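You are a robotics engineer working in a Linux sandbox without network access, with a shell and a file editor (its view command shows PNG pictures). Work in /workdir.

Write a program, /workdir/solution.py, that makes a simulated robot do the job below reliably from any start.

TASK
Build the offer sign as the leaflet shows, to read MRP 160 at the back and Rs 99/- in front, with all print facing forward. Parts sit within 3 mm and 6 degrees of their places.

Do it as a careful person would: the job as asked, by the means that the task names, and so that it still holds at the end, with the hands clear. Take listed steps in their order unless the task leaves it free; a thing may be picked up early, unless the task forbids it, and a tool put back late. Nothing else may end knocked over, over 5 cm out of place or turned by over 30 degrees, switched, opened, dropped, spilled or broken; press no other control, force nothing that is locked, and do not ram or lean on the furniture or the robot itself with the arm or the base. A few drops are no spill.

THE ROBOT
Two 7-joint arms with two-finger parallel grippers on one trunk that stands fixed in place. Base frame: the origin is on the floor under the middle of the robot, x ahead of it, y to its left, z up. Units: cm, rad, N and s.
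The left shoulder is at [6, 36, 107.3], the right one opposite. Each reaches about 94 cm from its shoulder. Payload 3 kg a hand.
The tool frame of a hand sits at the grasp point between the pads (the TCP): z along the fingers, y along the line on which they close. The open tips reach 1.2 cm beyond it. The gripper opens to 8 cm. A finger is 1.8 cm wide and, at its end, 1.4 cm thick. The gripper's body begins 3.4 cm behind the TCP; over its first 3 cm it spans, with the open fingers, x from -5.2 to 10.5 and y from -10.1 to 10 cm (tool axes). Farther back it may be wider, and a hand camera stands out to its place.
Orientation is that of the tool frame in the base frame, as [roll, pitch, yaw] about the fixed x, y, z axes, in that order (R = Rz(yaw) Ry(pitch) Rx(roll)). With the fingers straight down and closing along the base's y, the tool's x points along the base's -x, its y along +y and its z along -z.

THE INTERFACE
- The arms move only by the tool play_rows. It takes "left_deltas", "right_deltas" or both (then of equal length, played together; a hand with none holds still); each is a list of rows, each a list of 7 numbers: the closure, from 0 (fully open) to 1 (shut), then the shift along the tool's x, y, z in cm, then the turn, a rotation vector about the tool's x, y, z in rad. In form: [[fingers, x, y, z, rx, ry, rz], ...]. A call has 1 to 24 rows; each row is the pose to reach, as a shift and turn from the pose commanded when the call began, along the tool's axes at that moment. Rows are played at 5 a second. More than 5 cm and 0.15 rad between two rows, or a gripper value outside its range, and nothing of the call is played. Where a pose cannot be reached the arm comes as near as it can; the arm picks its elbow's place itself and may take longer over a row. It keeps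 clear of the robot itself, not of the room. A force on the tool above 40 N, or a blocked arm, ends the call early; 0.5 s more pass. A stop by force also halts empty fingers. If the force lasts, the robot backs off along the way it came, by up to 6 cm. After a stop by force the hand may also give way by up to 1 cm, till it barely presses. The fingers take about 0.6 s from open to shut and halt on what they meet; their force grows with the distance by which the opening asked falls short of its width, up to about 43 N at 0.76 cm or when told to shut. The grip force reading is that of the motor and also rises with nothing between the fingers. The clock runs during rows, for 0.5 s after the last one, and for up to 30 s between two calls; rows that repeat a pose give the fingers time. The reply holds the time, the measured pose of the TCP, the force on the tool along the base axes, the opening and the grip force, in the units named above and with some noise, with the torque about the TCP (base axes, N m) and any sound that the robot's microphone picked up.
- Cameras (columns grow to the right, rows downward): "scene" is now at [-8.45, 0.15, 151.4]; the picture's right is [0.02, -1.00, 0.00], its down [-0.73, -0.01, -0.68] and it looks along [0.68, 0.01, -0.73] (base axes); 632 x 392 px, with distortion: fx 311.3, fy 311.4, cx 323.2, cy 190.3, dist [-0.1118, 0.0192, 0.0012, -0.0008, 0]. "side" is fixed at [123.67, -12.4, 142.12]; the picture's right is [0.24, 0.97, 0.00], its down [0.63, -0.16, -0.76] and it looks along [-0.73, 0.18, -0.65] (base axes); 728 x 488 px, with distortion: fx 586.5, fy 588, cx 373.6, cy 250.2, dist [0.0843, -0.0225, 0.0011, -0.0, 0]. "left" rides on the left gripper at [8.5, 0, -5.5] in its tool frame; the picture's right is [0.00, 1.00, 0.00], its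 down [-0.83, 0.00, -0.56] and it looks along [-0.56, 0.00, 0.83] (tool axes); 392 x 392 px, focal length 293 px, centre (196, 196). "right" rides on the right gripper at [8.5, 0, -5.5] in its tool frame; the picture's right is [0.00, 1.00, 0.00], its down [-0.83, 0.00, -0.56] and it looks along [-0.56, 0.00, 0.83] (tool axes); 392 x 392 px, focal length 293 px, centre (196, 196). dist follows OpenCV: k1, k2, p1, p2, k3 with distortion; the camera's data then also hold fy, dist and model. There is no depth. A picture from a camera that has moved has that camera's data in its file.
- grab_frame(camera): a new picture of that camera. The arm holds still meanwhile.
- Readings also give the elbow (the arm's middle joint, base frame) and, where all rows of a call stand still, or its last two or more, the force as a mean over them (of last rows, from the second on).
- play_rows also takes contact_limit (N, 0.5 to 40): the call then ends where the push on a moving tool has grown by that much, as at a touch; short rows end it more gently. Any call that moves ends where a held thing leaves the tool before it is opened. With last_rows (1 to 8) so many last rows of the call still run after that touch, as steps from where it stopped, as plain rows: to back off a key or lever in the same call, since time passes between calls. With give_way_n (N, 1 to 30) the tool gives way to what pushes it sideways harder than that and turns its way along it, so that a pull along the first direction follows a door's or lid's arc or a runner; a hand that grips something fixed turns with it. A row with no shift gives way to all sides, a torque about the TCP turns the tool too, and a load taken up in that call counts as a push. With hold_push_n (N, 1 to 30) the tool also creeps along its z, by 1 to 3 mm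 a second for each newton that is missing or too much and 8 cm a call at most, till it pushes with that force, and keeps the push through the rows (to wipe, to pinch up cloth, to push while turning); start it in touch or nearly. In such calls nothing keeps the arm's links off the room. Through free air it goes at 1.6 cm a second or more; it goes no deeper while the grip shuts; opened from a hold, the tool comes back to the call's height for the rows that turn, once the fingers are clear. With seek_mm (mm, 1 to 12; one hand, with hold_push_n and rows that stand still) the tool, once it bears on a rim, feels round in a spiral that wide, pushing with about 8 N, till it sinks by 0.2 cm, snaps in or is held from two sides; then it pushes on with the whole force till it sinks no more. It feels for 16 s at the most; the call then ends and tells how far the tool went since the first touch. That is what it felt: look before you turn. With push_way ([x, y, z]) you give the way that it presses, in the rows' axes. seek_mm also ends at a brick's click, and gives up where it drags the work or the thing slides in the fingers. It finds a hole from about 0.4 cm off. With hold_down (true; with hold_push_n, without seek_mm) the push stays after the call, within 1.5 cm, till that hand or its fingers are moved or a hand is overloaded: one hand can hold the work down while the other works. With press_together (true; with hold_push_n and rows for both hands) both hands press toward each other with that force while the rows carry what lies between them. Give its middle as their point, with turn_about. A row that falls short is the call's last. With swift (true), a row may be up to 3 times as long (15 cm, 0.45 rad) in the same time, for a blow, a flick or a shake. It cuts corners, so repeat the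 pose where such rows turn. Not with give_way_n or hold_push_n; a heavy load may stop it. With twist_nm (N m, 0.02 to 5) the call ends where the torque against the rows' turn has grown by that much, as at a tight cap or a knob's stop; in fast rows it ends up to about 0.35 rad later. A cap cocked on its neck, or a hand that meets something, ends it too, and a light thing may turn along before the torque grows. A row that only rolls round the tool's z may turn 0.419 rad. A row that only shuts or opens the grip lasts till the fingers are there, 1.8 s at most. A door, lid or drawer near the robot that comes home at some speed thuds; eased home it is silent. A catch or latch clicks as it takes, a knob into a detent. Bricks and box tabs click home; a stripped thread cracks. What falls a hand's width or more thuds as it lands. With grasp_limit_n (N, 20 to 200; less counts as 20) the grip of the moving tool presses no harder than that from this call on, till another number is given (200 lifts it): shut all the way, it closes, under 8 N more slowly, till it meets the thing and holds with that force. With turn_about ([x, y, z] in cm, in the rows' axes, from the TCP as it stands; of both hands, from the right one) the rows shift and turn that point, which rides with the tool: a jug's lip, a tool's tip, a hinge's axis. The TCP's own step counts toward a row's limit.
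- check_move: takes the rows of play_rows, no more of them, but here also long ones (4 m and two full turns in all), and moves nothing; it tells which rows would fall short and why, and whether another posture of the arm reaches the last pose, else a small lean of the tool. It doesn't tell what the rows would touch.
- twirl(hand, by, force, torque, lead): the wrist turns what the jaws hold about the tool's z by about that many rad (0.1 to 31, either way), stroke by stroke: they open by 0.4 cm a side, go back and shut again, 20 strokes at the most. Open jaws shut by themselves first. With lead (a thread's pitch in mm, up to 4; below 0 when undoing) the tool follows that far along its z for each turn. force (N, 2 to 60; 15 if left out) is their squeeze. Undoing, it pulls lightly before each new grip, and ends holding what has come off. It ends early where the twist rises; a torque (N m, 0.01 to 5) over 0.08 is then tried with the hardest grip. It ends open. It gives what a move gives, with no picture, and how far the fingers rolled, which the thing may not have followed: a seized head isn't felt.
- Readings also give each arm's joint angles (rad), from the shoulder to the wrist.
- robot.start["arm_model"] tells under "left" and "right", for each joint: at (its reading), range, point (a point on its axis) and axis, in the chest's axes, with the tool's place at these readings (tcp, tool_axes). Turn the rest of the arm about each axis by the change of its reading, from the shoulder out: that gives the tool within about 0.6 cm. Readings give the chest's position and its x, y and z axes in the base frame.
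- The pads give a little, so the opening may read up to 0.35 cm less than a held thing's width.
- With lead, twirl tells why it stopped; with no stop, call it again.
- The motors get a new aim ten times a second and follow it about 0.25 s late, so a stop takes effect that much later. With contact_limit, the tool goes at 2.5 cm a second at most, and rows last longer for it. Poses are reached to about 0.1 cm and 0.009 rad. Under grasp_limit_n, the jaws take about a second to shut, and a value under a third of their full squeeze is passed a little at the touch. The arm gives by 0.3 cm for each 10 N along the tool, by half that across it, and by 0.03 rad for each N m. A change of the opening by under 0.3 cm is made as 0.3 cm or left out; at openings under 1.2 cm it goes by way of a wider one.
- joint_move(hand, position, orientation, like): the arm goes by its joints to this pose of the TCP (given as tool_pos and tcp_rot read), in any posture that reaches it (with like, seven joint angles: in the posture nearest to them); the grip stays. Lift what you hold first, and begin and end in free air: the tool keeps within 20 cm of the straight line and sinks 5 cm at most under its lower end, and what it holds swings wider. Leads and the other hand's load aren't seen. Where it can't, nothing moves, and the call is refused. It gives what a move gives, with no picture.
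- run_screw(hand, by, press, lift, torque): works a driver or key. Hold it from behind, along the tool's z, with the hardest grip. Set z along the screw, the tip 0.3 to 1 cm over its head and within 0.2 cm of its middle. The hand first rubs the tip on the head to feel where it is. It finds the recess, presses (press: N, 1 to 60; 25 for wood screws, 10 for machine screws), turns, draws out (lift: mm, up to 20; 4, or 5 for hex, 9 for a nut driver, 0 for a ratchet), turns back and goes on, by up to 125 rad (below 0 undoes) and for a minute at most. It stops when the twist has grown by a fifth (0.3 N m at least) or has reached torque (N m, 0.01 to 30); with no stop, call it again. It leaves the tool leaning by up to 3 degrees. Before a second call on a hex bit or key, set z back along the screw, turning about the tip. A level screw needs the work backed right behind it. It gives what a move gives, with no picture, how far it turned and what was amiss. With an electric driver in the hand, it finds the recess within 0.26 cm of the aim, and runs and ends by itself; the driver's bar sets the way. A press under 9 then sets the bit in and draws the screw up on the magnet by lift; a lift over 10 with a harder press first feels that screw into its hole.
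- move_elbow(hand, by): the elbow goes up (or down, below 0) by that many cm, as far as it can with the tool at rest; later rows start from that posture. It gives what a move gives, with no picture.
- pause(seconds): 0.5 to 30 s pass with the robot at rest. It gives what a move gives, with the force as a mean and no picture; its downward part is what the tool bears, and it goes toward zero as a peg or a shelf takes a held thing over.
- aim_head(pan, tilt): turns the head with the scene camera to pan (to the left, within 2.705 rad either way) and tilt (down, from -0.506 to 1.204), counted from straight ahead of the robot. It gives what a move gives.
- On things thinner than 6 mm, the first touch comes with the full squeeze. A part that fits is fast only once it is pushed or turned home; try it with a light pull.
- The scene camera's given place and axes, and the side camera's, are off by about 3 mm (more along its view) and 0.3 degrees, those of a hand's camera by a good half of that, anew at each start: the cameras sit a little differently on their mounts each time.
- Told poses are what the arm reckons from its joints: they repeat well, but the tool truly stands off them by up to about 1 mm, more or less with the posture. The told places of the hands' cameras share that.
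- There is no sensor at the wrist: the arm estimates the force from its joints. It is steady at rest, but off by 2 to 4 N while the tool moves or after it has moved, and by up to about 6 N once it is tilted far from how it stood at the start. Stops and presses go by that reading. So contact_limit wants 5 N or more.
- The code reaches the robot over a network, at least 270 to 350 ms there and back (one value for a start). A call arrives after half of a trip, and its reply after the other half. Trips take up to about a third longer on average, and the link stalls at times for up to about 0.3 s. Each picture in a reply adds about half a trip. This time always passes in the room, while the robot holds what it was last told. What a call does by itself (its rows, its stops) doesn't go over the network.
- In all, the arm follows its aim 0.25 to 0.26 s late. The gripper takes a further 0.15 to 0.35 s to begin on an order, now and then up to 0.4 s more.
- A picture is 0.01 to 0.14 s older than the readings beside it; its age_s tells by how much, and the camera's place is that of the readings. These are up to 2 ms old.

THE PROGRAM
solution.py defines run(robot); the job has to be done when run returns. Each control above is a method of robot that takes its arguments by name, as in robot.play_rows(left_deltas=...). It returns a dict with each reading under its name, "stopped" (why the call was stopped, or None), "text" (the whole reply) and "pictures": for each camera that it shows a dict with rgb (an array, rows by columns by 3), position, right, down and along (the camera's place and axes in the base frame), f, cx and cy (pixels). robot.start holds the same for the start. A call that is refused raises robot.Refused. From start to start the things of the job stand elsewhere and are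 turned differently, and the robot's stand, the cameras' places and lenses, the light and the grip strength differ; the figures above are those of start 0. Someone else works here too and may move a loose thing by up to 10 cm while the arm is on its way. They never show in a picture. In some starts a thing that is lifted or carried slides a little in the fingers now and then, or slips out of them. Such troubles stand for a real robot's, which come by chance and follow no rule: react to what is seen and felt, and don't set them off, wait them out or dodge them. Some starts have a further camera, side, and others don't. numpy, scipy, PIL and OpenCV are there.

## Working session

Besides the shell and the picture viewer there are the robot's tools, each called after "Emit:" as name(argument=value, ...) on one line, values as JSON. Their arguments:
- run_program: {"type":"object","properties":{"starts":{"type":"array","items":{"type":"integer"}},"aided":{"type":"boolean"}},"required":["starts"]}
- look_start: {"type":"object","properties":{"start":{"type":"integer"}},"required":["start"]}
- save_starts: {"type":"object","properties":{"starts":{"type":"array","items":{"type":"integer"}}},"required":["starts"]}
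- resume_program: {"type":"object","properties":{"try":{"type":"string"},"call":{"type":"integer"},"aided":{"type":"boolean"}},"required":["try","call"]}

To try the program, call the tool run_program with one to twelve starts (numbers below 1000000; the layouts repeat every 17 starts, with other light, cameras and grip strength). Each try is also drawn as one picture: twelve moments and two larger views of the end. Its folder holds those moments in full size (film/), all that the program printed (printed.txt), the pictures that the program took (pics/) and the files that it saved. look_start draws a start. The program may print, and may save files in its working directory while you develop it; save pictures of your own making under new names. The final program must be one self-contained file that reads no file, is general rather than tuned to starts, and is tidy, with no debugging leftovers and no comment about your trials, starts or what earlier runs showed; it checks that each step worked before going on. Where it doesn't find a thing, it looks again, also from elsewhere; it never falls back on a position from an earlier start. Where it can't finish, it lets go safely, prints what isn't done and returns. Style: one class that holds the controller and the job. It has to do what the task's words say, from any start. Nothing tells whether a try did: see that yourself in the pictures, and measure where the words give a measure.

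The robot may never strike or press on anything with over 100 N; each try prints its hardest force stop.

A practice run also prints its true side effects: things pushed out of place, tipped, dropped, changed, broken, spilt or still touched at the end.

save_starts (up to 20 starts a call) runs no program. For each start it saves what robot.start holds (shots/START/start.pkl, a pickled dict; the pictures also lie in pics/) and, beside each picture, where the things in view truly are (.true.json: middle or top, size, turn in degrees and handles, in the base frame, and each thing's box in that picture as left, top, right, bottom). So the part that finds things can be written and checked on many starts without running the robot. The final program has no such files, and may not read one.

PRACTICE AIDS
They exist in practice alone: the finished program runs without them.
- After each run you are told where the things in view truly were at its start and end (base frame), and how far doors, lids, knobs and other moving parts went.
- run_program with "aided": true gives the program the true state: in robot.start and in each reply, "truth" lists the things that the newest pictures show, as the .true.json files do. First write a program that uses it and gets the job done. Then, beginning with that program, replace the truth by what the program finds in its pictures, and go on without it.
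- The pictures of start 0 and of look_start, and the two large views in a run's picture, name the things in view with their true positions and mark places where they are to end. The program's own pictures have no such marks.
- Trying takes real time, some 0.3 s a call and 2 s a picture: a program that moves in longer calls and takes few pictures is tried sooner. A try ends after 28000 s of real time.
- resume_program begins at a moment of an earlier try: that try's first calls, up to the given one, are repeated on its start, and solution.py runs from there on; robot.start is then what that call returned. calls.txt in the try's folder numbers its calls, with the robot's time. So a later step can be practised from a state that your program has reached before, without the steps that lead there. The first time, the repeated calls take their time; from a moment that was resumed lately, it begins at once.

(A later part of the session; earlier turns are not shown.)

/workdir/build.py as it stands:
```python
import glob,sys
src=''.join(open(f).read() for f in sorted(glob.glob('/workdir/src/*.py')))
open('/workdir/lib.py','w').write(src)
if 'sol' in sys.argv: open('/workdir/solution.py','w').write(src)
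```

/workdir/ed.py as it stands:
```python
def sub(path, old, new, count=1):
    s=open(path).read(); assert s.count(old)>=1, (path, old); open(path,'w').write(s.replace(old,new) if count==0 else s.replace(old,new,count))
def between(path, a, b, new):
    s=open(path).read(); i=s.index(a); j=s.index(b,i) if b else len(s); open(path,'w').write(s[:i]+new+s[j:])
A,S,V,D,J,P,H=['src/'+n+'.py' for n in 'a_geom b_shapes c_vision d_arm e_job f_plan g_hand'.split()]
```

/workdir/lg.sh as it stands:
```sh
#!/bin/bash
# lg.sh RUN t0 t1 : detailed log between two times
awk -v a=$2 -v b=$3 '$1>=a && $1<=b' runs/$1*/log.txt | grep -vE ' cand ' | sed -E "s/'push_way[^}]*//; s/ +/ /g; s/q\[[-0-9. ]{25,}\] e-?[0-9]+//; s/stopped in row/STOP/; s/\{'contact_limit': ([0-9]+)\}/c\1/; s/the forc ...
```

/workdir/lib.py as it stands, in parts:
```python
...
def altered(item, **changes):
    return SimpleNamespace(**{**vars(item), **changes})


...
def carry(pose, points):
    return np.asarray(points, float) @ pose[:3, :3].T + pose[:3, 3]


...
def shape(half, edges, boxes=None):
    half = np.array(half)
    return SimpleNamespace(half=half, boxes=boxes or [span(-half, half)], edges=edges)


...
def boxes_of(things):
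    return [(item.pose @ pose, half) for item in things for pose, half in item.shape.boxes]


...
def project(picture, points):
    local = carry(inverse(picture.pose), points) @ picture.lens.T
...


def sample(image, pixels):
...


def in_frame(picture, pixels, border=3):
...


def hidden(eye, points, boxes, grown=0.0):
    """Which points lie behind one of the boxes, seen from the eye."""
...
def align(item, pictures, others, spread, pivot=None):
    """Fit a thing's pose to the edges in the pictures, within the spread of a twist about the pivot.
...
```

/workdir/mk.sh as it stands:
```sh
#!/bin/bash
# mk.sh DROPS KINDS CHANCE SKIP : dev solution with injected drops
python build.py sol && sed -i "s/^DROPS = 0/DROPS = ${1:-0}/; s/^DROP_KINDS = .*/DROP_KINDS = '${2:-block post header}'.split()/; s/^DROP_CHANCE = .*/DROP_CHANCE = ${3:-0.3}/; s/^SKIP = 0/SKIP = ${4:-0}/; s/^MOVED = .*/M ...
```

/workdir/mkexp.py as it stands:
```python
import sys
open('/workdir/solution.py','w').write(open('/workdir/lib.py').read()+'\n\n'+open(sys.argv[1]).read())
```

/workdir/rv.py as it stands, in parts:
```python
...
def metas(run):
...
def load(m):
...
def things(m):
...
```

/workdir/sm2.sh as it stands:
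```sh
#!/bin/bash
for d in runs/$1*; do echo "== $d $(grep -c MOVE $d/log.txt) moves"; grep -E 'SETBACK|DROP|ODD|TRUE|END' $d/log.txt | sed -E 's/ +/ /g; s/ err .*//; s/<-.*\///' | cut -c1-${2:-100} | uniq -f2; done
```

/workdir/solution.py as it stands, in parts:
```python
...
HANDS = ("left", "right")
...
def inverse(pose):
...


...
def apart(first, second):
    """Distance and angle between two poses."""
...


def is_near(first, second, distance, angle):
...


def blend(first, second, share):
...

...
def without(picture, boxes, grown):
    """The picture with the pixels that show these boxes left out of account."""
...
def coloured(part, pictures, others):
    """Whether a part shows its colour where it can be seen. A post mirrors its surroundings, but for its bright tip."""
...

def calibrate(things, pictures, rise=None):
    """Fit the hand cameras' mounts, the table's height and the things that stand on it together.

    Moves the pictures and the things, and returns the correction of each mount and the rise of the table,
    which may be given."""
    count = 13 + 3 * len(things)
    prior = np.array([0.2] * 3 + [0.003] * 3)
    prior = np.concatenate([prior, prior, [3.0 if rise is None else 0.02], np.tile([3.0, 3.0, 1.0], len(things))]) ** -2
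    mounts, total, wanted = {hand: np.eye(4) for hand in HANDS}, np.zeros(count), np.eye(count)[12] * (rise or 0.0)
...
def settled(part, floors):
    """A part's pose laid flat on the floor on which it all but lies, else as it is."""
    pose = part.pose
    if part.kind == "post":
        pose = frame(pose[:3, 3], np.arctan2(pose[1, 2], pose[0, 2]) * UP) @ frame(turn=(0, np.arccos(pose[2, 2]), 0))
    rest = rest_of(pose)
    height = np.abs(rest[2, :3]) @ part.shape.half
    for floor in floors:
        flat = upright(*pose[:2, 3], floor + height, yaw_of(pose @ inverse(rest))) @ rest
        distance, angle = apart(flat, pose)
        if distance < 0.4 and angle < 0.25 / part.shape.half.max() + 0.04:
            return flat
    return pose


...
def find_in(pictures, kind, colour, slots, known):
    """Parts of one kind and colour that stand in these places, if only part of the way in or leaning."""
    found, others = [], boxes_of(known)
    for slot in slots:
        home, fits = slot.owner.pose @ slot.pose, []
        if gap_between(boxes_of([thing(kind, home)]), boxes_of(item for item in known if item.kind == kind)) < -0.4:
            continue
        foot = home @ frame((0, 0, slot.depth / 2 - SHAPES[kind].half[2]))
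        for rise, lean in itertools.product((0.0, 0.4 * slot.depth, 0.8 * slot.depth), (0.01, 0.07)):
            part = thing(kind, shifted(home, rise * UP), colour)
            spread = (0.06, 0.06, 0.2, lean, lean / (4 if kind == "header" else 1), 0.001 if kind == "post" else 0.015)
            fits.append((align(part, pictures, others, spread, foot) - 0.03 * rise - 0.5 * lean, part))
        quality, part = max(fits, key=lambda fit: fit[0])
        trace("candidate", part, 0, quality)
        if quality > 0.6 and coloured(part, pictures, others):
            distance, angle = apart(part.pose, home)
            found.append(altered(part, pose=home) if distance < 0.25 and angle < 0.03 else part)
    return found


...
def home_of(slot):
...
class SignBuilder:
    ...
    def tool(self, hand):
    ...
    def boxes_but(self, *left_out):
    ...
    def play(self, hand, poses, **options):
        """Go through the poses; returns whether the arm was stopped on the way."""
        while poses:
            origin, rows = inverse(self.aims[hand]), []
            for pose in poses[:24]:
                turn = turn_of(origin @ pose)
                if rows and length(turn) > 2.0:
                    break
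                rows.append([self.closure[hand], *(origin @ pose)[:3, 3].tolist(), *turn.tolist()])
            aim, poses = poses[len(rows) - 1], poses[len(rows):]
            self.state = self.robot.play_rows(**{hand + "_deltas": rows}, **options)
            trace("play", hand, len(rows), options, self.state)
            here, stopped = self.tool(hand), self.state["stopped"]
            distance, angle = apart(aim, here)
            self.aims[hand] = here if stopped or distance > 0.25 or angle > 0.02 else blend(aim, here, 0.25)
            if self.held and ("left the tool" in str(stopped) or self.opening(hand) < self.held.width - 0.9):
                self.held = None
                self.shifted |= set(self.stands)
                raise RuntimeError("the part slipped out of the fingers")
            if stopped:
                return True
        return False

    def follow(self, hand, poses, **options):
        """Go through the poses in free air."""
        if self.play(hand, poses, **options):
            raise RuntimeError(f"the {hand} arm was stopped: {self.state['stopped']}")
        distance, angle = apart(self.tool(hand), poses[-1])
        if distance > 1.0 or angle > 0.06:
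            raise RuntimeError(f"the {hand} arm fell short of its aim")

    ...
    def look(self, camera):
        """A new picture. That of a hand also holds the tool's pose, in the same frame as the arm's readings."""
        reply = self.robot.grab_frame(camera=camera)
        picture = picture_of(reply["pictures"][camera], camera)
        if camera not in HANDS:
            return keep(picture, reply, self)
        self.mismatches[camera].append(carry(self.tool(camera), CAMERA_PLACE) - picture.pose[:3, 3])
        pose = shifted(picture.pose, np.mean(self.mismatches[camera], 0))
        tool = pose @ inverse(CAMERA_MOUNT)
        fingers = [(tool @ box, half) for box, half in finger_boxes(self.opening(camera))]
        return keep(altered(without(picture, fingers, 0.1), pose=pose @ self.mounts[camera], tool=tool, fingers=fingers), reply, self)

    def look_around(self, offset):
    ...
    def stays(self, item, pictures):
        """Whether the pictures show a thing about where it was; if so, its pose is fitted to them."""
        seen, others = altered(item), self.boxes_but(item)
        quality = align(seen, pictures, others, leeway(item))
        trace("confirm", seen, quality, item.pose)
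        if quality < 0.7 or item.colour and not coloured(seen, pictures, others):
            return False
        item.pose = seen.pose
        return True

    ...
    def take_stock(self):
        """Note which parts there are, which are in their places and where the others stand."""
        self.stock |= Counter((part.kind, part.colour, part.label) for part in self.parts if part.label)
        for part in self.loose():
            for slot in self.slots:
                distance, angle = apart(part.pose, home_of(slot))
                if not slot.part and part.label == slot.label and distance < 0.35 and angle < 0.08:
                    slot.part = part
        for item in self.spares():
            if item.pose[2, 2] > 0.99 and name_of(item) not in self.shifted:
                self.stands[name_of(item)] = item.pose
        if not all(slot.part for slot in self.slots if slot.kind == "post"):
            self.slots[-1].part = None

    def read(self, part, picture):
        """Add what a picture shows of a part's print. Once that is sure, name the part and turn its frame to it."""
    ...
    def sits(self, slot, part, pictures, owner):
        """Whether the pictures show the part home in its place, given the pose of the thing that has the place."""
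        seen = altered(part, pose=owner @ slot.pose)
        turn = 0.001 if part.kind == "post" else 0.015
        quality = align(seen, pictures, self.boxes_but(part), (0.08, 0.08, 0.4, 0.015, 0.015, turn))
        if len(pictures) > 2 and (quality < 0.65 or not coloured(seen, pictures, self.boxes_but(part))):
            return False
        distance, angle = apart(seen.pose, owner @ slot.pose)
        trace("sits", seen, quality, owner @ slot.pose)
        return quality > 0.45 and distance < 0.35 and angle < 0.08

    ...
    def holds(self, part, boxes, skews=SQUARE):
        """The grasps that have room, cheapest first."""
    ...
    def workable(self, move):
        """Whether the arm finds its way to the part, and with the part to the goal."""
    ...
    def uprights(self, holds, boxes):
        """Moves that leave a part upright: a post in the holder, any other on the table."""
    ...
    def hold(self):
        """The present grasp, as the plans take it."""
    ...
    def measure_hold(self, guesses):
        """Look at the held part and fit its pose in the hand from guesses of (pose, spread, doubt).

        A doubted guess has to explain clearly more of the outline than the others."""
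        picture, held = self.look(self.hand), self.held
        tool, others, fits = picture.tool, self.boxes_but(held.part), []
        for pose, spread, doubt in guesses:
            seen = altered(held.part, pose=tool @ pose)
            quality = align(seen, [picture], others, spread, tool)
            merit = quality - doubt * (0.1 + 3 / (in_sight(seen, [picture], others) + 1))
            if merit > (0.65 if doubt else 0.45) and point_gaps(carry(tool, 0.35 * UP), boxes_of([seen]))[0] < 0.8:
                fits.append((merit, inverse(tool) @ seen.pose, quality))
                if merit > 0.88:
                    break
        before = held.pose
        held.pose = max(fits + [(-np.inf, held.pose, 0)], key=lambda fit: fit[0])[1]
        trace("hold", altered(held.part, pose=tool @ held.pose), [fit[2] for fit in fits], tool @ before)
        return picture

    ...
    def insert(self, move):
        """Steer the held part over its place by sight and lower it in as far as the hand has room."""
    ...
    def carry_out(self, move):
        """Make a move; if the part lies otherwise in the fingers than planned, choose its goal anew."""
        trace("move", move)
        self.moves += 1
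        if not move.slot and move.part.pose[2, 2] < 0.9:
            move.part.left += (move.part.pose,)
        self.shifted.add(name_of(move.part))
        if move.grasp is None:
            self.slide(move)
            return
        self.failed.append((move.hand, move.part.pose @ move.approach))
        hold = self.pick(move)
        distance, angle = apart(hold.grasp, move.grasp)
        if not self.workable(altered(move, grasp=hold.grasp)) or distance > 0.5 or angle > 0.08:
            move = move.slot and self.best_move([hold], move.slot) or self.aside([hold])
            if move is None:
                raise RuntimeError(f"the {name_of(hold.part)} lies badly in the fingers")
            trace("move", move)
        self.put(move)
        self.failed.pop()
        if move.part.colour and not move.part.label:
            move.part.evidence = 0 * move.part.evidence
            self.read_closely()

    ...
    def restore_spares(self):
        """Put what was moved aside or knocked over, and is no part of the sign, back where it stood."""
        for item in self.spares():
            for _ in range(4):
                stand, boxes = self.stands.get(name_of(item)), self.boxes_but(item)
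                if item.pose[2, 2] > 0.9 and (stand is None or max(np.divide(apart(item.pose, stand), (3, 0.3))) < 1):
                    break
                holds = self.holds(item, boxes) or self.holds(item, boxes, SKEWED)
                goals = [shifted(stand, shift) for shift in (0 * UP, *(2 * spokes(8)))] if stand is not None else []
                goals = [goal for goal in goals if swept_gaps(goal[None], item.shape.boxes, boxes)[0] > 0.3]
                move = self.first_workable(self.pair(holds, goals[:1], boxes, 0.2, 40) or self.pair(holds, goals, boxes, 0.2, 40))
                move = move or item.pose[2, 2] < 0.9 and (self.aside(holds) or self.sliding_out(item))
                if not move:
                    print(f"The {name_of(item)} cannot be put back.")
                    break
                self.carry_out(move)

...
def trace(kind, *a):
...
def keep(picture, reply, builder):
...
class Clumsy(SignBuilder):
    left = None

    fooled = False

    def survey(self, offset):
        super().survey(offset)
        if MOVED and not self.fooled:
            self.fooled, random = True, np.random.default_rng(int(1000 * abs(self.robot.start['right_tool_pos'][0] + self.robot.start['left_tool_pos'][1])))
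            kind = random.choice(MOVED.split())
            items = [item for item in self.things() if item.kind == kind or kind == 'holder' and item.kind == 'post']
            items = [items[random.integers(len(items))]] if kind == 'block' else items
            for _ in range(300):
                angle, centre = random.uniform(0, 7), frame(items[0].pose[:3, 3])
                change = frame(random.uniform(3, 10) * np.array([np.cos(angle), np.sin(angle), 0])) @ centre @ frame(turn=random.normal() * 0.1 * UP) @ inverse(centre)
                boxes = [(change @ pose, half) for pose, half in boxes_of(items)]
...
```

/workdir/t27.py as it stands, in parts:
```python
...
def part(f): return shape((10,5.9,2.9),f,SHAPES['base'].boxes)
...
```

```bash
cd /workdir && ./mk.sh 3 "block" 0.6 0 "" && python - <<'EOF'
s=open('/workdir/solution.py').read()
s=s.replace("    fooled = False\n","    fooled = False\n\n    def uprights(self, holds, boxes):\n        return [] if holds and holds[0].part.kind == 'block' and abs(holds[0].part.pose[2, 2]) < 0.5 else super().uprights(holds, boxes)\n")
open('/workdir/solution.py','w').write(s)
EOF
grep -n "def uprights" solution.py
```

```text
1628:    def uprights(self, holds, boxes):
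2112:    def uprights(self, holds, boxes):
```

Emit:
run_program(starts=[114,117,118,119], aided=true)

```text
start 114: the program ran to its end; ended at 873 s after 479 calls; force stops 0; side effects: none; picture: runs/032_start114/film.png
truly, at the start (base frame, cm): sign base middle [53.7, -7.5, 76.9], turned 103.0 degrees; red word block middle [65.1, -2.2, 76.3], turned 137.0 degrees; white one block middle [53.3, 7.0, 76.3], turned 75.0 degrees; white six block middle [69.4, -10.6, 76.3], turned 163.0 degrees; white zero block middle [31.5, -17.0, 76.3], turned 91.0 degrees; green word block middle [42.8, -0.2, 76.3], turned -78.0 degrees; yellow nine block middle [76.4, -4.7, 76.3], turned -50.0 degrees; yellow nine block middle [32.2, -12.6, 76.3], turned 154.0 degrees; yellow stroke block middle [74.6, -13.8, 76.3], turned 136.0 degrees; sign post middle [66.7, 13.3, 79.3], turned -88.0 degrees; sign post middle [71.5, 13.5, 79.3], turned -88.0 degrees; sign header middle [35.7, 10.0, 77.1], turned -109.0 degrees; sign leaflet middle [50.0, 33.4, 87.3], turned -4.0 degrees; post holder middle [69.1, 13.4, 75.5], turned 92.0 degrees; yellow five block middle [67.5, 3.5, 76.3], turned -2.0 degrees; nail brush middle [87.0, 15.4, 75.3], turned -3.0 degrees
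truly, at the end (base frame, cm): sign base middle [53.6, -7.5, 76.9], turned 103.0 degrees; red word block middle [54.7, -14.0, 80.9], turned 103.0 degrees; white one block middle [53.7, -9.8, 80.9], turned 103.0 degrees; white six block middle [52.6, -5.5, 80.9], turned 103.0 degrees; white zero block middle [51.6, -1.2, 80.9], turned 103.0 degrees; green word block middle [59.1, -13.0, 77.1], turned 103.0 degrees; yellow nine block middle [57.1, -4.4, 77.1], turned 103.0 degrees; yellow nine block middle [58.1, -8.7, 77.1], turned 103.0 degrees; yellow stroke block middle [56.1, -0.2, 77.1], turned 103.0 degrees; sign post middle [51.0, -15.3, 81.5], turned 118.0 degrees; sign post middle [47.8, -1.6, 81.5], turned 161.0 degrees; sign header middle [49.4, -8.5, 87.6], turned 103.0 degrees; sign leaflet middle [50.0, 33.4, 87.3], turned -4.0 degrees
Setback: the part slipped out of the fingers.
Setback: the part slipped out of the fingers.
Setback: the part slipped out of the fingers.
The sign is built.

start 117: the program ran to its end; ended at 1191 s after 646 calls; force stops 0; side effects: none; picture: runs/032_start117/film.png
truly, at the start (base frame, cm): sign base middle [63.5, 7.5, 76.9], turned 175.0 degrees; red word block middle [56.7, 19.3, 76.3], turned -13.0 degrees; white one block middle [49.8, 16.3, 76.3], turned -46.0 degrees; white six block middle [76.4, -2.4, 76.3], turned -8.0 degrees; white zero block middle [41.7, 24.8, 76.3], turned -46.0 degrees; green word block middle [48.5, 0.7, 76.3], turned 4.0 degrees; yellow nine block middle [76.1, 28.5, 76.3], turned -44.0 degrees; yellow nine block middle [42.5, 6.3, 76.3], turned -37.0 degrees; yellow stroke block middle [87.2, 18.7, 76.3], turned -171.0 degrees; sign post middle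 [71.7, 22.0, 79.3], turned -113.0 degrees; sign post middle [76.1, 20.1, 79.3], turned -113.0 degrees; sign header middle [57.0, 24.6, 77.1], turned -2.0 degrees; sign leaflet middle [60.1, 42.8, 87.3], turned 2.0 degrees; white eight block middle [48.2, 6.5, 76.3], turned -4.0 degrees; post holder middle [73.9, 21.1, 75.5], turned 67.0 degrees; yellow five block middle [77.5, 13.5, 76.3], turned -2.0 degrees
truly, at the end (base frame, cm): sign base middle [63.5, 7.5, 76.9], turned 175.0 degrees; red word block middle [70.0, 6.5, 80.9], turned 175.0 degrees; white one block middle [65.7, 6.9, 80.9], turned 175.0 degrees; white six block middle [61.3, 7.2, 80.9], turned 175.0 degrees; white zero block middle [56.9, 7.5, 80.9], turned 176.0 degrees; green word block middle [70.4, 11.0, 77.1], turned 175.0 degrees; yellow nine block middle [61.6, 11.8, 77.1], turned 175.0 degrees; yellow nine block middle [66.0, 11.4, 77.1], turned 175.0 degrees; yellow stroke block middle [57.2, 12.1, 77.1], turned 175.0 degrees; sign post middle [56.2, 3.8, 81.5], turned 28.0 degrees; sign post middle [70.2, 2.7, 81.5], turned 15.0 degrees; sign header middle [63.2, 3.2, 87.6], turned 176.0 degrees; sign leaflet middle [60.1, 42.8, 87.3], turned 2.0 degrees
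Setback: the part slipped out of the fingers.
Setback: the part slipped out of the fingers.
Setback: the part slipped out of the fingers.
Setback: the white block 6 is not to be seen.
The sign is built.

start 118: the program ran to its end; ended at 760 s after 380 calls; force stops 0; side effects: sign block0 on the floor; picture: runs/032_start118/film.png
truly, at the start (base frame, cm): sign base middle [63.3, 2.7, 76.9], turned -4.0 degrees; red word block middle [78.5, -12.8, 76.3], turned 37.0 degrees; white one block middle [45.1, 8.8, 76.3], turned -49.0 degrees; white six block middle [74.6, 15.9, 76.3], turned -134.0 degrees; white zero block middle [40.8, -2.6, 76.3], turned 118.0 degrees; green word block middle [56.3, -7.0, 76.3], turned -179.0 degrees; yellow nine block middle [67.7, -15.8, 76.3], turned 134.0 degrees; yellow nine block middle [74.8, -7.8, 76.3], turned 4.0 degrees; yellow stroke block middle [64.8, -8.6, 76.3], turned -54.0 degrees; sign post middle [80.3, 12.0, 79.3], turned -64.0 degrees; sign post middle [84.6, 14.1, 79.3], turned -64.0 degrees; sign header middle [49.1, 14.1, 77.1], turned -3.0 degrees; sign leaflet middle [62.7, 35.6, 87.3], turned -13.0 degrees; white eight block middle [48.2, -3.5, 76.3], turned -4.0 degrees; post holder middle [82.5, 13.0, 75.5], turned 116.0 degrees
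truly, at the end (base frame, cm): sign base middle [63.3, 2.7, 76.9], turned -4.0 degrees; red word block middle [24.7, 31.8, 0.9], turned -10.0 degrees; white one block middle [45.1, 8.9, 76.3], turned -49.0 degrees; white six block middle [74.6, 15.9, 76.3], turned -134.0 degrees; white zero block middle [40.8, -2.6, 76.3], turned 118.0 degrees; green word block middle [56.3, -7.0, 76.3], turned -179.0 degrees; yellow nine block middle [67.7, -15.8, 76.3], turned 134.0 degrees; yellow nine block middle [74.8, -7.8, 76.3], turned 4.0 degrees; yellow stroke block middle [64.8, -8.6, 76.3], turned -54.0 degrees; sign post middle [80.3, 12.0, 79.3], turned -64.0 degrees; sign post middle [84.6, 14.1, 79.3], turned -64.0 degrees; sign header middle [49.1, 14.1, 77.1], turned -3.0 degrees; sign leaflet middle [62.7, 35.6, 87.3], turned -13.0 degrees
Setback: the part slipped out of the fingers.
Setback: the part slipped out of the fingers.
Setback: the red block MRP is not to be seen.
Setback: the red block MRP is not to be seen.
Setback: the red block MRP is not to be seen.
Setback: the red block MRP is not to be seen.
Setback: the red block MRP is not to be seen.
Setback: the red block MRP is not to be seen.
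Not in place: red block MRP, white block 1, white block 6, white block 0, green block Rs, yellow block 9, yellow block 9, yellow block /-, post, post, header.

start 119: the program ran to its end; ended at 707 s after 354 calls; force stops 0; side effects: sign block1 on the floor; picture: runs/032_start119/film.png
truly, at the start (base frame, cm): sign base middle [62.2, 2.1, 76.9], turned -57.0 degrees; red word block middle [83.9, -4.4, 76.3], turned -61.0 degrees; white one block middle [68.1, -12.4, 76.3], turned -22.0 degrees; white six block middle [76.9, 0.7, 76.3], turned 115.0 degrees; white zero block middle [48.1, 11.6, 76.3], turned 179.0 degrees; green word block middle [42.8, 10.4, 76.3], turned -35.0 degrees; yellow nine block middle [83.1, 3.2, 76.3], turned 120.0 degrees; yellow nine block middle [43.1, 2.1, 76.3], turned 148.0 degrees; yellow stroke block middle [69.2, 21.8, 76.3], turned 5.0 degrees; sign post middle [78.9, 15.8, 79.3], turned -110.0 degrees; sign post middle [83.4, 14.2, 79.3], turned -110.0 degrees; sign header middle [52.4, 21.6, 77.1], turned -5.0 degrees; sign leaflet middle [62.7, 36.5, 87.3], turned 2.0 degrees; white eight block middle [48.2, 1.5, 76.3], turned -4.0 degrees; post holder middle [81.1, 15.0, 75.5], turned 70.0 degrees; yellow five block middle [77.5, 8.5, 76.3], turned -2.0 degrees
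truly, at the end (base frame, cm): sign base middle [62.2, 2.1, 76.9], turned -57.0 degrees; red word block middle [59.1, 7.8, 80.9], turned -57.0 degrees; white one block middle [100.8, -147.1, 0.9], turned 119.0 degrees; white six block middle [76.9, 0.7, 76.3], turned 115.0 degrees; white zero block middle [48.1, 11.6, 76.3], turned 179.0 degrees; green word block middle [42.8, 10.4, 76.3], turned -35.0 degrees; yellow nine block middle [83.1, 3.2, 76.3], turned 120.0 degrees; yellow nine block middle [43.1, 2.1, 76.3], turned 148.0 degrees; yellow stroke block middle [69.2, 21.8, 76.3], turned 5.0 degrees; sign post middle [78.9, 15.8, 79.3], turned -110.0 degrees; sign post middle [83.4, 14.2, 79.3], turned -110.0 degrees; sign header middle [52.4, 21.6, 77.1], turned -5.0 degrees; sign leaflet middle [62.7, 36.5, 87.3], turned 2.0 degrees
Setback: the part slipped out of the fingers.
Setback: the white block 1 is not to be seen.
Setback: the white block 1 is not to be seen.
Setback: the white block 1 is not to be seen.
Setback: the white block 1 is not to be seen.
Setback: the white block 1 is not to be seen.
Setback: the white block 1 is not to be seen.
Not in place: white block 1, white block 6, white block 0, green block Rs, yellow block 9, yellow block 9, yellow block /-, post, post, header.
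```

```bash
cd /workdir && ./sm2.sh 032 120; for s in 118 119; do grep -E 'MOVE|DROP|SETBACK' runs/032_start$s/log.txt | head -8 | cut -c1-140; done; grep -h MOVE runs/032_start11[47]/log.txt | grep -v 'to slot.*lean 0->0'
```

```text
== runs/032_start114 14 moves
 139.1 SETBACK the part slipped out of the fingers <- put
 289.8 DROP 6 [52.7 -5.4 89.6]
 293.6 SETBACK the part slipped out of the fingers set_opening
 389.7 DROP 0 [31.6 -17.0 89.7]
 393.5 SETBACK the part slipped out of the fingers set_opening
 872.8 END
== runs/032_start117 17 moves
 139.1 DROP MRP [67.9 8.6 84.1]
 142.9 SETBACK the part slipped out of the fingers set_opening
 205.5 ODD block red None [67.8 18.2 75.0] up[0.00 1.00 -0.00]
 252.7 DROP None [42.0 -3.1 77.2]
 256.4 SETBACK the part slipped out of the fingers set_opening
 325.4 ODD block red None [42.3 -3.2 74.9] up[0.00 1.00 -0.00]
 456.1 DROP 1 [56.4 12.3 86.5]
 459.7 SETBACK the part slipped out of the fingers set_opening
1097.1 SETBACK the white block 6 is not to be seen <- next_move
1190.7 END
== runs/032_start118 2 moves
 175.5 DROP MRP [56.8 3.5 84.5]
 179.3 SETBACK the part slipped out of the fingers set_opening
 235.7 ODD block red MRP [56.7 5.9 80.9] up[0.00 -1.00 -0.00]
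 268.9 DROP MRP [56.7 4.7 85.6]
 272.7 SETBACK the part slipped out of the fingers set_opening
 343.6 TRUE red word block [24.7, 31.8, 0.9] 90
 343.6 SETBACK the red block MRP is not to be seen <- next_move
 423.6 TRUE red word block [24.7, 31.8, 0.9] 90
 423.6 SETBACK the red block MRP is not to be seen <- next_move
 503.1 TRUE red word block [24.7, 31.8, 0.9] 90
 503.1 SETBACK the red block MRP is not to be seen <- next_move
 582.8 TRUE red word block [24.7, 31.8, 0.9] 90
 582.8 SETBACK the red block MRP is not to be seen <- next_move
 658.4 TRUE red word block [24.7, 31.8, 0.9] 90
 658.4 SETBACK the red block MRP is not to be seen <- next_move
 741.3 TRUE red word block [24.7, 31.8, 0.9] 90
 741.3 SETBACK the red block MRP is not to be seen <- next_move
 759.5 END
== runs/032_start119 2 moves
 222.0 DROP 1 [64.7 -4.3 86.7]
 226.5 SETBACK the part slipped out of the fingers set_opening
 293.3 TRUE white one block [100.8, -147.1, 0.9] 90
 293.3 SETBACK the white block 1 is not to be seen <- next_move
 371.2 TRUE white one block [100.8, -147.1, 0.9] 90
 371.2 SETBACK the white block 1 is not to be seen <- next_move
 450.9 TRUE white one block [100.8, -147.1, 0.9] 90
 450.9 SETBACK the white block 1 is not to be seen <- next_move
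 533.6 TRUE white one block [100.8, -147.1, 0.9] 90
 533.6 SETBACK the white block 1 is not to be seen <- next_move
 611.2 TRUE white one block [100.8, -147.1, 0.9] 90
 611.2 SETBACK the white block 1 is not to be seen <- next_move
 690.0 TRUE white one block [100.8, -147.1, 0.9] 90
 690.0 SETBACK the white block 1 is not to be seen <- next_move
 706.7 END
 152.0 MOVE MRP right to slot w1.8/1.8 cost 0.7 lean 0->0
 175.5 DROP MRP [56.8 3.5 84.5]
 179.3 SETBACK the part slipped out of the fingers <- put/set_opening
 235.7 MOVE MRP left to slot w2.8/2.8 cost 16.8 lean 30->60
 268.9 DROP MRP [56.7 4.7 85.6]
 272.7 SETBACK the part slipped out of the fingers <- put/set_opening
 343.6 SETBACK the red block MRP is not to be seen <- next_move
 423.6 SETBACK the red block MRP is not to be seen <- next_move
 156.9 MOVE MRP right to slot w2.8/2.8 cost 5.4 lean 20->20
 199.2 MOVE 1 right to slot w1.8/1.8 cost 0.7 lean 0->0
 222.0 DROP 1 [64.7 -4.3 86.7]
 226.5 SETBACK the part slipped out of the fingers <- put/set_opening
 293.3 SETBACK the white block 1 is not to be seen <- next_move
 371.2 SETBACK the white block 1 is not to be seen <- next_move
 450.9 SETBACK the white block 1 is not to be seen <- next_move
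 533.6 SETBACK the white block 1 is not to be seen <- next_move
 225.1 MOVE MRP right to slot w1.9/0.0 cost 0.0 lean 2->2
 205.5 MOVE None left to table [42.0 -3.0 74.9] w4.6/7.0 cost 27.9 lean 30->30
 325.4 MOVE None right to table [66.2 3.5 82.1] w2.8/2.8 cost 15.3 lean 30->60
 637.7 MOVE Rs left to slot w2.8/2.8 cost 2.9 lean 10->10
 743.5 MOVE 9 left to table [45.0 15.0 76.3] w2.8/2.8 cost 10.5 lean 10->10
 828.4 MOVE /- left to table [45.0 15.0 76.3] w1.8/1.8 cost 10.3 lean 20->20
```

```bash
cd /workdir && ./lg.sh 032_start119 214 232 150; ./lg.sh 032_start118 262 276 150; grep -iE 'thud|heard|sound' runs/032_start11[89]/calls.txt | head -5; ./lg.sh 032_start117 1090 1098 110 | grep -E 'sits|SETB'
```

```text
 214.3 r 2 c8 [68.04 -12.38 77.82] o3.20 g0 F[0 -1 1]  
 214.3 pic 26
 214.3 confirm 1 q[0.96] moved [0.01 -0.01 0.01][0.0 0.0 -0.0] err [-0.00 -0.03 0.10] yaw -0.7 tilt 0.0/0
 217.0 r 3 [68.05 -12.39 77.82] o1.80 g39 F[0 -1 1]  
 218.3 r 2 [68.05 -12.42 79.09] o1.80 g39 F[1 -2 -1]  
 218.3 pic 27
 218.3 hold 1 q[0.96] moved [0.01 -0.02 0.00][0.0 -0.1 -0.0] err [0.02 -0.05 0.11] yaw 0.1 tilt 0.1/0
 222.0 r 6 [64.64 -4.27 88.13] o1.80 g39 F[-1 -1 -0]  
 222.0 DROP 1 [64.7 -4.3 86.7]
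 224.6 r 3 [64.66 -4.15 88.13] o2.30 g0 F[-1 -1 -2]  thud, thud, thud, thud
 226.5 r 3 [64.66 -4.15 88.12] o0.00 g30 F[-1 -1 -2]  
 226.5 SETBACK the part slipped out of the fingers <- put/set_opening
 228.5 r 3 [64.66 -4.15 88.12] o1.40 g0 F[-1 -1 -2]  
 230.6 r 6 [64.72 -4.20 94.19] o1.40 g0 F[1 -1 -1]  
 263.8 l 3 [56.01 7.20 81.82] o2.75 g27 F[-1 -1 -0]  
 265.1 l 2 [56.01 7.23 83.14] o2.75 g27 F[-1 -1 -2]  
 265.1 pic 36
 265.1 hold MRP q[0.96] moved [0.01 0.04 -0.06][1.8 0.9 -0.0] err [-0.00 0.14 0.18] yaw 0.0 tilt 88.0/90
 268.9 l 11 [56.40 4.71 87.16] o2.75 g27 F[-0 -1 0]  
 268.9 DROP MRP [56.7 4.7 85.6]
 270.8 l 3 [56.38 4.68 87.13] o3.25 g0 F[-0 -1 0]  thud
 272.7 l 3 [56.38 4.68 87.12] o0.00 g19 F[-0 -2 0]  
 272.7 SETBACK the part slipped out of the fingers <- put/set_opening
 274.6 l 3 [56.38 4.68 87.12] o1.40 g0 F[-0 -2 0]  
1097.1 sits BLEACH q[0.95] moved [0.07 -0.00 0.05][0.5 -0.1 0.2] err [0.04 -0.01 0.06] yaw -0.3 tilt 0.5/0
1097.1 sits /- q[0.98] moved [0.02 -0.01 0.06][0.0 0.1 -0.2] err [0.06 -0.02 0.07] yaw 0.3 tilt 0.1/0
1097.1 sits 9 q[0.99] moved [0.02 -0.02 0.04][-0.1 0.2 -0.0] err [0.05 -0.07 0.05] yaw 0.5 tilt 0.2/0
1097.1 sits 9 q[0.99] moved [0.04 -0.02 0.04][-0.0 0.1 -0.3] err [0.05 -0.01 0.04] yaw 0.3 tilt 0.1/0
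1097.1 sits Rs q[0.96] moved [0.01 -0.07 0.09][0.1 0.2 -0.0] err [0.01 -0.01 0.09] yaw 0.5 tilt 0.2/0
1097.1 sits 0 q[0.95] moved [0.03 -0.01 0.02][0.0 0.1 -0.0] err [0.01 -0.00 0.02] yaw -0.5 tilt 0.1/0
1097.1 sits 1 q[0.97] moved [0.06 0.01 0.05][0.1 0.1 0.0] err [0.01 -0.08 0.06] yaw 0.5 tilt 0.1/0
1097.1 sits MRP q[0.96] moved [0.02 0.00 0.09][-0.0 -0.2 0.0] err [0.06 -0.03 0.09] yaw 0.5 tilt 0.2/0
1097.1 SETBACK the white block 6 is not to be seen <- next_move
```

```bash
cd /workdir && cat > dbg4.py <<'EOF'
from rv import *
M=metas('032_start117')
ks=[i for i,m in enumerate(M) if 1020<m['t']<=1097.2]; print(ks)
ks=ks[-11:]
P=[load(M[k]) for k in ks]; T=things(M[ks[0]])
for p in T:
    if p.kind!='block': continue
    others=boxes_of(t for t in T if t is not p); seen=altered(p)
    q=align(seen,P,others,(0.08,0.08,0.4,0.015,0.015,0.015))
    local=np.array(list(itertools.product((-0.5,0.5),(-0.5,0.5),np.linspace(-0.85,0.85,8))))*p.shape.half
    pts=carry(seen.pose,local); sh=[]
    for pic in P:
        px=project(pic,pts); clear=in_frame(pic,px)&~hidden(pic.pose[:3,3],pts,others+pic.fingers,.15)
        sh.append(sample(pic.masks[p.colour],px[None])[0][clear])
    print(p.label,'%.2f'%q,'%.2f'%np.concatenate(sh).mean(),[(len(s),int(s.sum())) for s in sh])
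EOF
python dbg4.py
```

```text
[155, 156, 157, 158, 159, 160, 161, 162, 163, 164, 165, 166, 167, 168]
Rs 0.96 0.93 [(0, 0), (0, 0), (24, 24), (24, 21), (24, 24), (0, 0), (0, 0), (0, 0), (24, 20), (0, 0), (0, 0)]
6 0.95 0.38 [(10, 3), (24, 18), (21, 4), (23, 7), (24, 4), (0, 0), (0, 0), (0, 0), (0, 0), (0, 0), (0, 0)]
8 0.92 0.85 [(32, 29), (32, 31), (5, 5), (0, 0), (0, 0), (32, 30), (0, 0), (0, 0), (0, 0), (29, 23), (32, 18)]
0 0.96 0.50 [(24, 17), (24, 17), (20, 2), (5, 1), (0, 0), (13, 4), (0, 0), (0, 0), (0, 0), (0, 0), (0, 0)]
5 0.96 0.93 [(0, 0), (0, 0), (32, 32), (32, 32), (32, 32), (0, 0), (0, 0), (32, 23), (16, 14), (0, 0), (0, 0)]
/- 0.98 0.84 [(24, 23), (24, 24), (18, 8), (17, 13), (0, 0), (0, 0), (0, 0), (0, 0), (0, 0), (0, 0), (0, 0)]
9 0.98 0.75 [(0, 0), (0, 0), (23, 13), (24, 19), (24, 24), (8, 6), (0, 0), (0, 0), (17, 9), (0, 0), (0, 0)]
9 0.98 0.81 [(16, 9), (24, 24), (20, 13), (24, 17), (24, 24), (0, 0), (0, 0), (0, 0), (0, 0), (0, 0), (0, 0)]
MRP 0.97 0.93 [(0, 0), (0, 0), (24, 22), (24, 20), (24, 22), (0, 0), (0, 0), (0, 0), (18, 18), (0, 0), (0, 0)]
1 0.95 0.55 [(0, 0), (0, 0), (22, 1), (23, 12), (24, 24), (0, 0), (0, 0), (0, 0), (0, 0), (0, 0), (0, 0)]
```

```bash
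cd /workdir && cat > /tmp/e3.py <<'EOF'
import sys; sys.path.insert(0,'/workdir')
from ed import *
sub(V,'''def calibrate(things, pictures, rise=None):''','''def is_there(item, quality, pictures, others):
    """Whether a fit of this quality to pictures from all sides finds the thing; a fair one needs its colour too."""
    return quality > 0.88 or quality > 0.67 and (not item.colour or coloured(item, pictures, others))


def calibrate(things, pictures, rise=None):''')
sub(J,'''        if quality < 0.7 or item.colour and not coloured(seen, pictures, others):
''','''        if not is_there(seen, quality, pictures, others):
''')
between(J,'''        seen = altered(part, pose=owner @ slot.pose)
''',None,'''        home, others = owner @ slot.pose, self.boxes_but(part)
        seen, turn = altered(part, pose=home), 0.001 if part.kind == "post" else 0.015
        quality = align(seen, pictures, others, (0.08, 0.08, 0.4, 0.015, 0.015, turn))
        trace("sits", seen, quality, home)
        found = is_there(seen, quality, pictures, others) if len(pictures) > 2 else quality > 0.45
        return found and is_near(seen.pose, home, 0.35, 0.08)

''')
sub(J,'''                distance, angle = apart(part.pose, home_of(slot))
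                if not slot.part and part.label == slot.label and distance < 0.35 and angle < 0.08:
''','''                if not slot.part and part.label == slot.label and is_near(part.pose, home_of(slot), 0.35, 0.08):
''')
sub(V,'''            distance, angle = apart(part.pose, home)
            found.append(altered(part, pose=home) if distance < 0.25 and angle < 0.03 else part)
''','''            found.append(altered(part, pose=home) if is_near(part.pose, home, 0.25, 0.03) else part)
''')
sub(V,'''        distance, angle = apart(flat, pose)
        if distance < 0.4 and angle < 0.25 / part.shape.half.max() + 0.04:
''','''        if is_near(flat, pose, 0.4, 0.25 / part.shape.half.max() + 0.04):
''')
sub(J,'''            distance, angle = apart(aim, here)
            self.aims[hand] = here if stopped or distance > 0.25 or angle > 0.02 else blend(aim, here, 0.25)
''','''            self.aims[hand] = blend(aim, here, 0.25) if not stopped and is_near(aim, here, 0.25, 0.02) else here
''')
sub(J,'''        distance, angle = apart(self.tool(hand), poses[-1])
        if distance > 1.0 or angle > 0.06:
''','''        if not is_near(self.tool(hand), poses[-1], 1.0, 0.06):
''')
sub(H,'''        distance, angle = apart(hold.grasp, move.grasp)
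        if not self.workable(altered(move, grasp=hold.grasp)) or distance > 0.5 or angle > 0.08:
''','''        if not (is_near(hold.grasp, move.grasp, 0.5, 0.08) and self.workable(altered(move, grasp=hold.grasp))):
''')
sub(H,'''                if item.pose[2, 2] > 0.9 and (stand is None or max(np.divide(apart(item.pose, stand), (3, 0.3))) < 1):
''','''                if item.pose[2, 2] > 0.9 and (stand is None or is_near(item.pose, stand, 3.0, 0.3)):
''')
sub(H,'''                fits.append((merit, inverse(tool) @ seen.pose, quality))
''','''                fits.append((merit, inverse(tool) @ seen.pose))
''')
sub(H,'''        before = held.pose
        held.pose = max(fits + [(-np.inf, held.pose, 0)], key=lambda fit: fit[0])[1]
        trace("hold", altered(held.part, pose=tool @ held.pose), [fit[2] for fit in fits], tool @ before)
''','''        trace("hold", altered(held.part, pose=tool @ max(fits, key=lambda fit: fit[0], default=(0, held.pose))[1]), [fit[0] for fit in fits], tool @ held.pose)
        if fits:
            held.pose = max(fits, key=lambda fit: fit[0])[1]
''')
sub(J,'''        if camera not in HANDS:
            return keep(picture, reply, self)
''','''        if camera not in HANDS:
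            return keep(picture, reply, self)
''')
sub(J,'''        return keep(altered(without(picture, fingers, 0.1), pose=pose @ self.mounts[camera], tool=tool, fingers=fingers), reply, self)
''','''        return keep(altered(without(picture, fingers, 0.1), pose=pose @ self.mounts[camera], tool=tool, fingers=fingers), reply, self)
''')
EOF
python /tmp/e3.py && cat > final.py <<'EOF'
# final.py: the source without the development hooks -> solution.py
import glob,re
src=''.join(open(f).read() for f in sorted(glob.glob('/workdir/src/*.py')) if 'z_dev' not in f)
src=re.sub(r'(?m)^ *trace\(.*\n','',src)
src=re.sub(r'return keep\((.*), reply, self\)',r'return \1',src)
open('/workdir/solution.py','w').write(src.rstrip('\n')+'\n')
EOF
python final.py && awk 'length>120{print FILENAME": "FNR": "$0}' solution.py; python -m pyflakes solution.py; python -m pycodestyle --max-line-length=120 solution.py | head; wc -l solution.py; grep -nE 'trace|keep\(' solution.py
```

```text
solution.py: 482:         local = np.array(list(itertools.product((-0.5, 0.5), (-0.5, 0.5), np.linspace(-0.85, 0.85, 8)))) * part.shape.half
solution.py: 939:             grasps += [SimpleNamespace(approach=skewed @ pose, room=round(room + 2 * abs(aside), 2), grasp=square @ pose,
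solution.py: 961:                  @ frame((-0.9 * side, 0, -1.2)) for side in (1, -1) for pitch in pitches[4:] for along in (0, -1.2, 1.2)]
solution.py: 1015:     return SimpleNamespace(kind=kind, colour=colour, label=label, pose=frame(place), depth=depth, owner=owner, part=None)
solution.py: 1162:         rows = [[1 - step / 8, 0, 0, 0, 0, 0, 0] for step in np.arange(self.opening(hand) - 0.35, opening, -0.35).tolist()]
solution.py: 1197:                 return [pose for pose, before in zip(poses, [start] + poses) if max(apart(pose, before)) > 1e-6] or [goal]
solution.py: 1309:             self.parts += find_parts(pictures, kind, colour, STANDING, [self.table], beside_wood(self.bare), self.things())
solution.py: 1328:         costs = self.pose_cost(hand, np.array([shifted(goal, 2.0 * UP) for goal in goals]), 2.0, boxes, 1.0) if goals else []
solution.py: 1505:             fits = ((swept_gaps(poses, HAND_BOXES, own) > 0.3) & (swept_gaps(poses, finger_boxes(room + 1.0), own) > 0.1)
solution.py: 1572:             poses = np.array([upright(*spot, yaw) for yaw in yaw_of(self.base.pose) + np.radians(np.arange(0, 360, 30))])
solution.py: 1585:             goals, height = self.free_goals(holds[0].part, rest, boxes + list(later)), np.abs(rest[2, :3]) @ holds[0].part.shape.half
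solution.py: 1612:         return cheapest([direct, self.staging(holds, STANDING, boxes, lambda some, later: self.seatings(some, slot, later))])
solution.py: 1620:         return sorted((move for hole in holes for move in self.seatings(holds, hole, boxes)), key=lambda move: move.cost)
solution.py: 1625:         goals = [self.base.pose @ upright(x, 3.7, 5.2, yaw) for x in (-3, 0, 3) for yaw in np.radians(range(0, 360, 30))]
solution.py: 1785:         shoved = [shifted(square, (x, 0, z)) for x, z in ((0, 0), (-0.5, 0), (0.5, 0), (-1, 0), (1, 0), (0, 0.5), (0, 1))]
solution.py: 1959:                 move = self.first_workable(self.pair(holds, goals[:1], boxes, 0.2, 40) or self.pair(holds, goals, boxes, 0.2, 40))
1999 solution.py
python3.13: No module named pyflakes
python3.13: No module named pycodestyle
```

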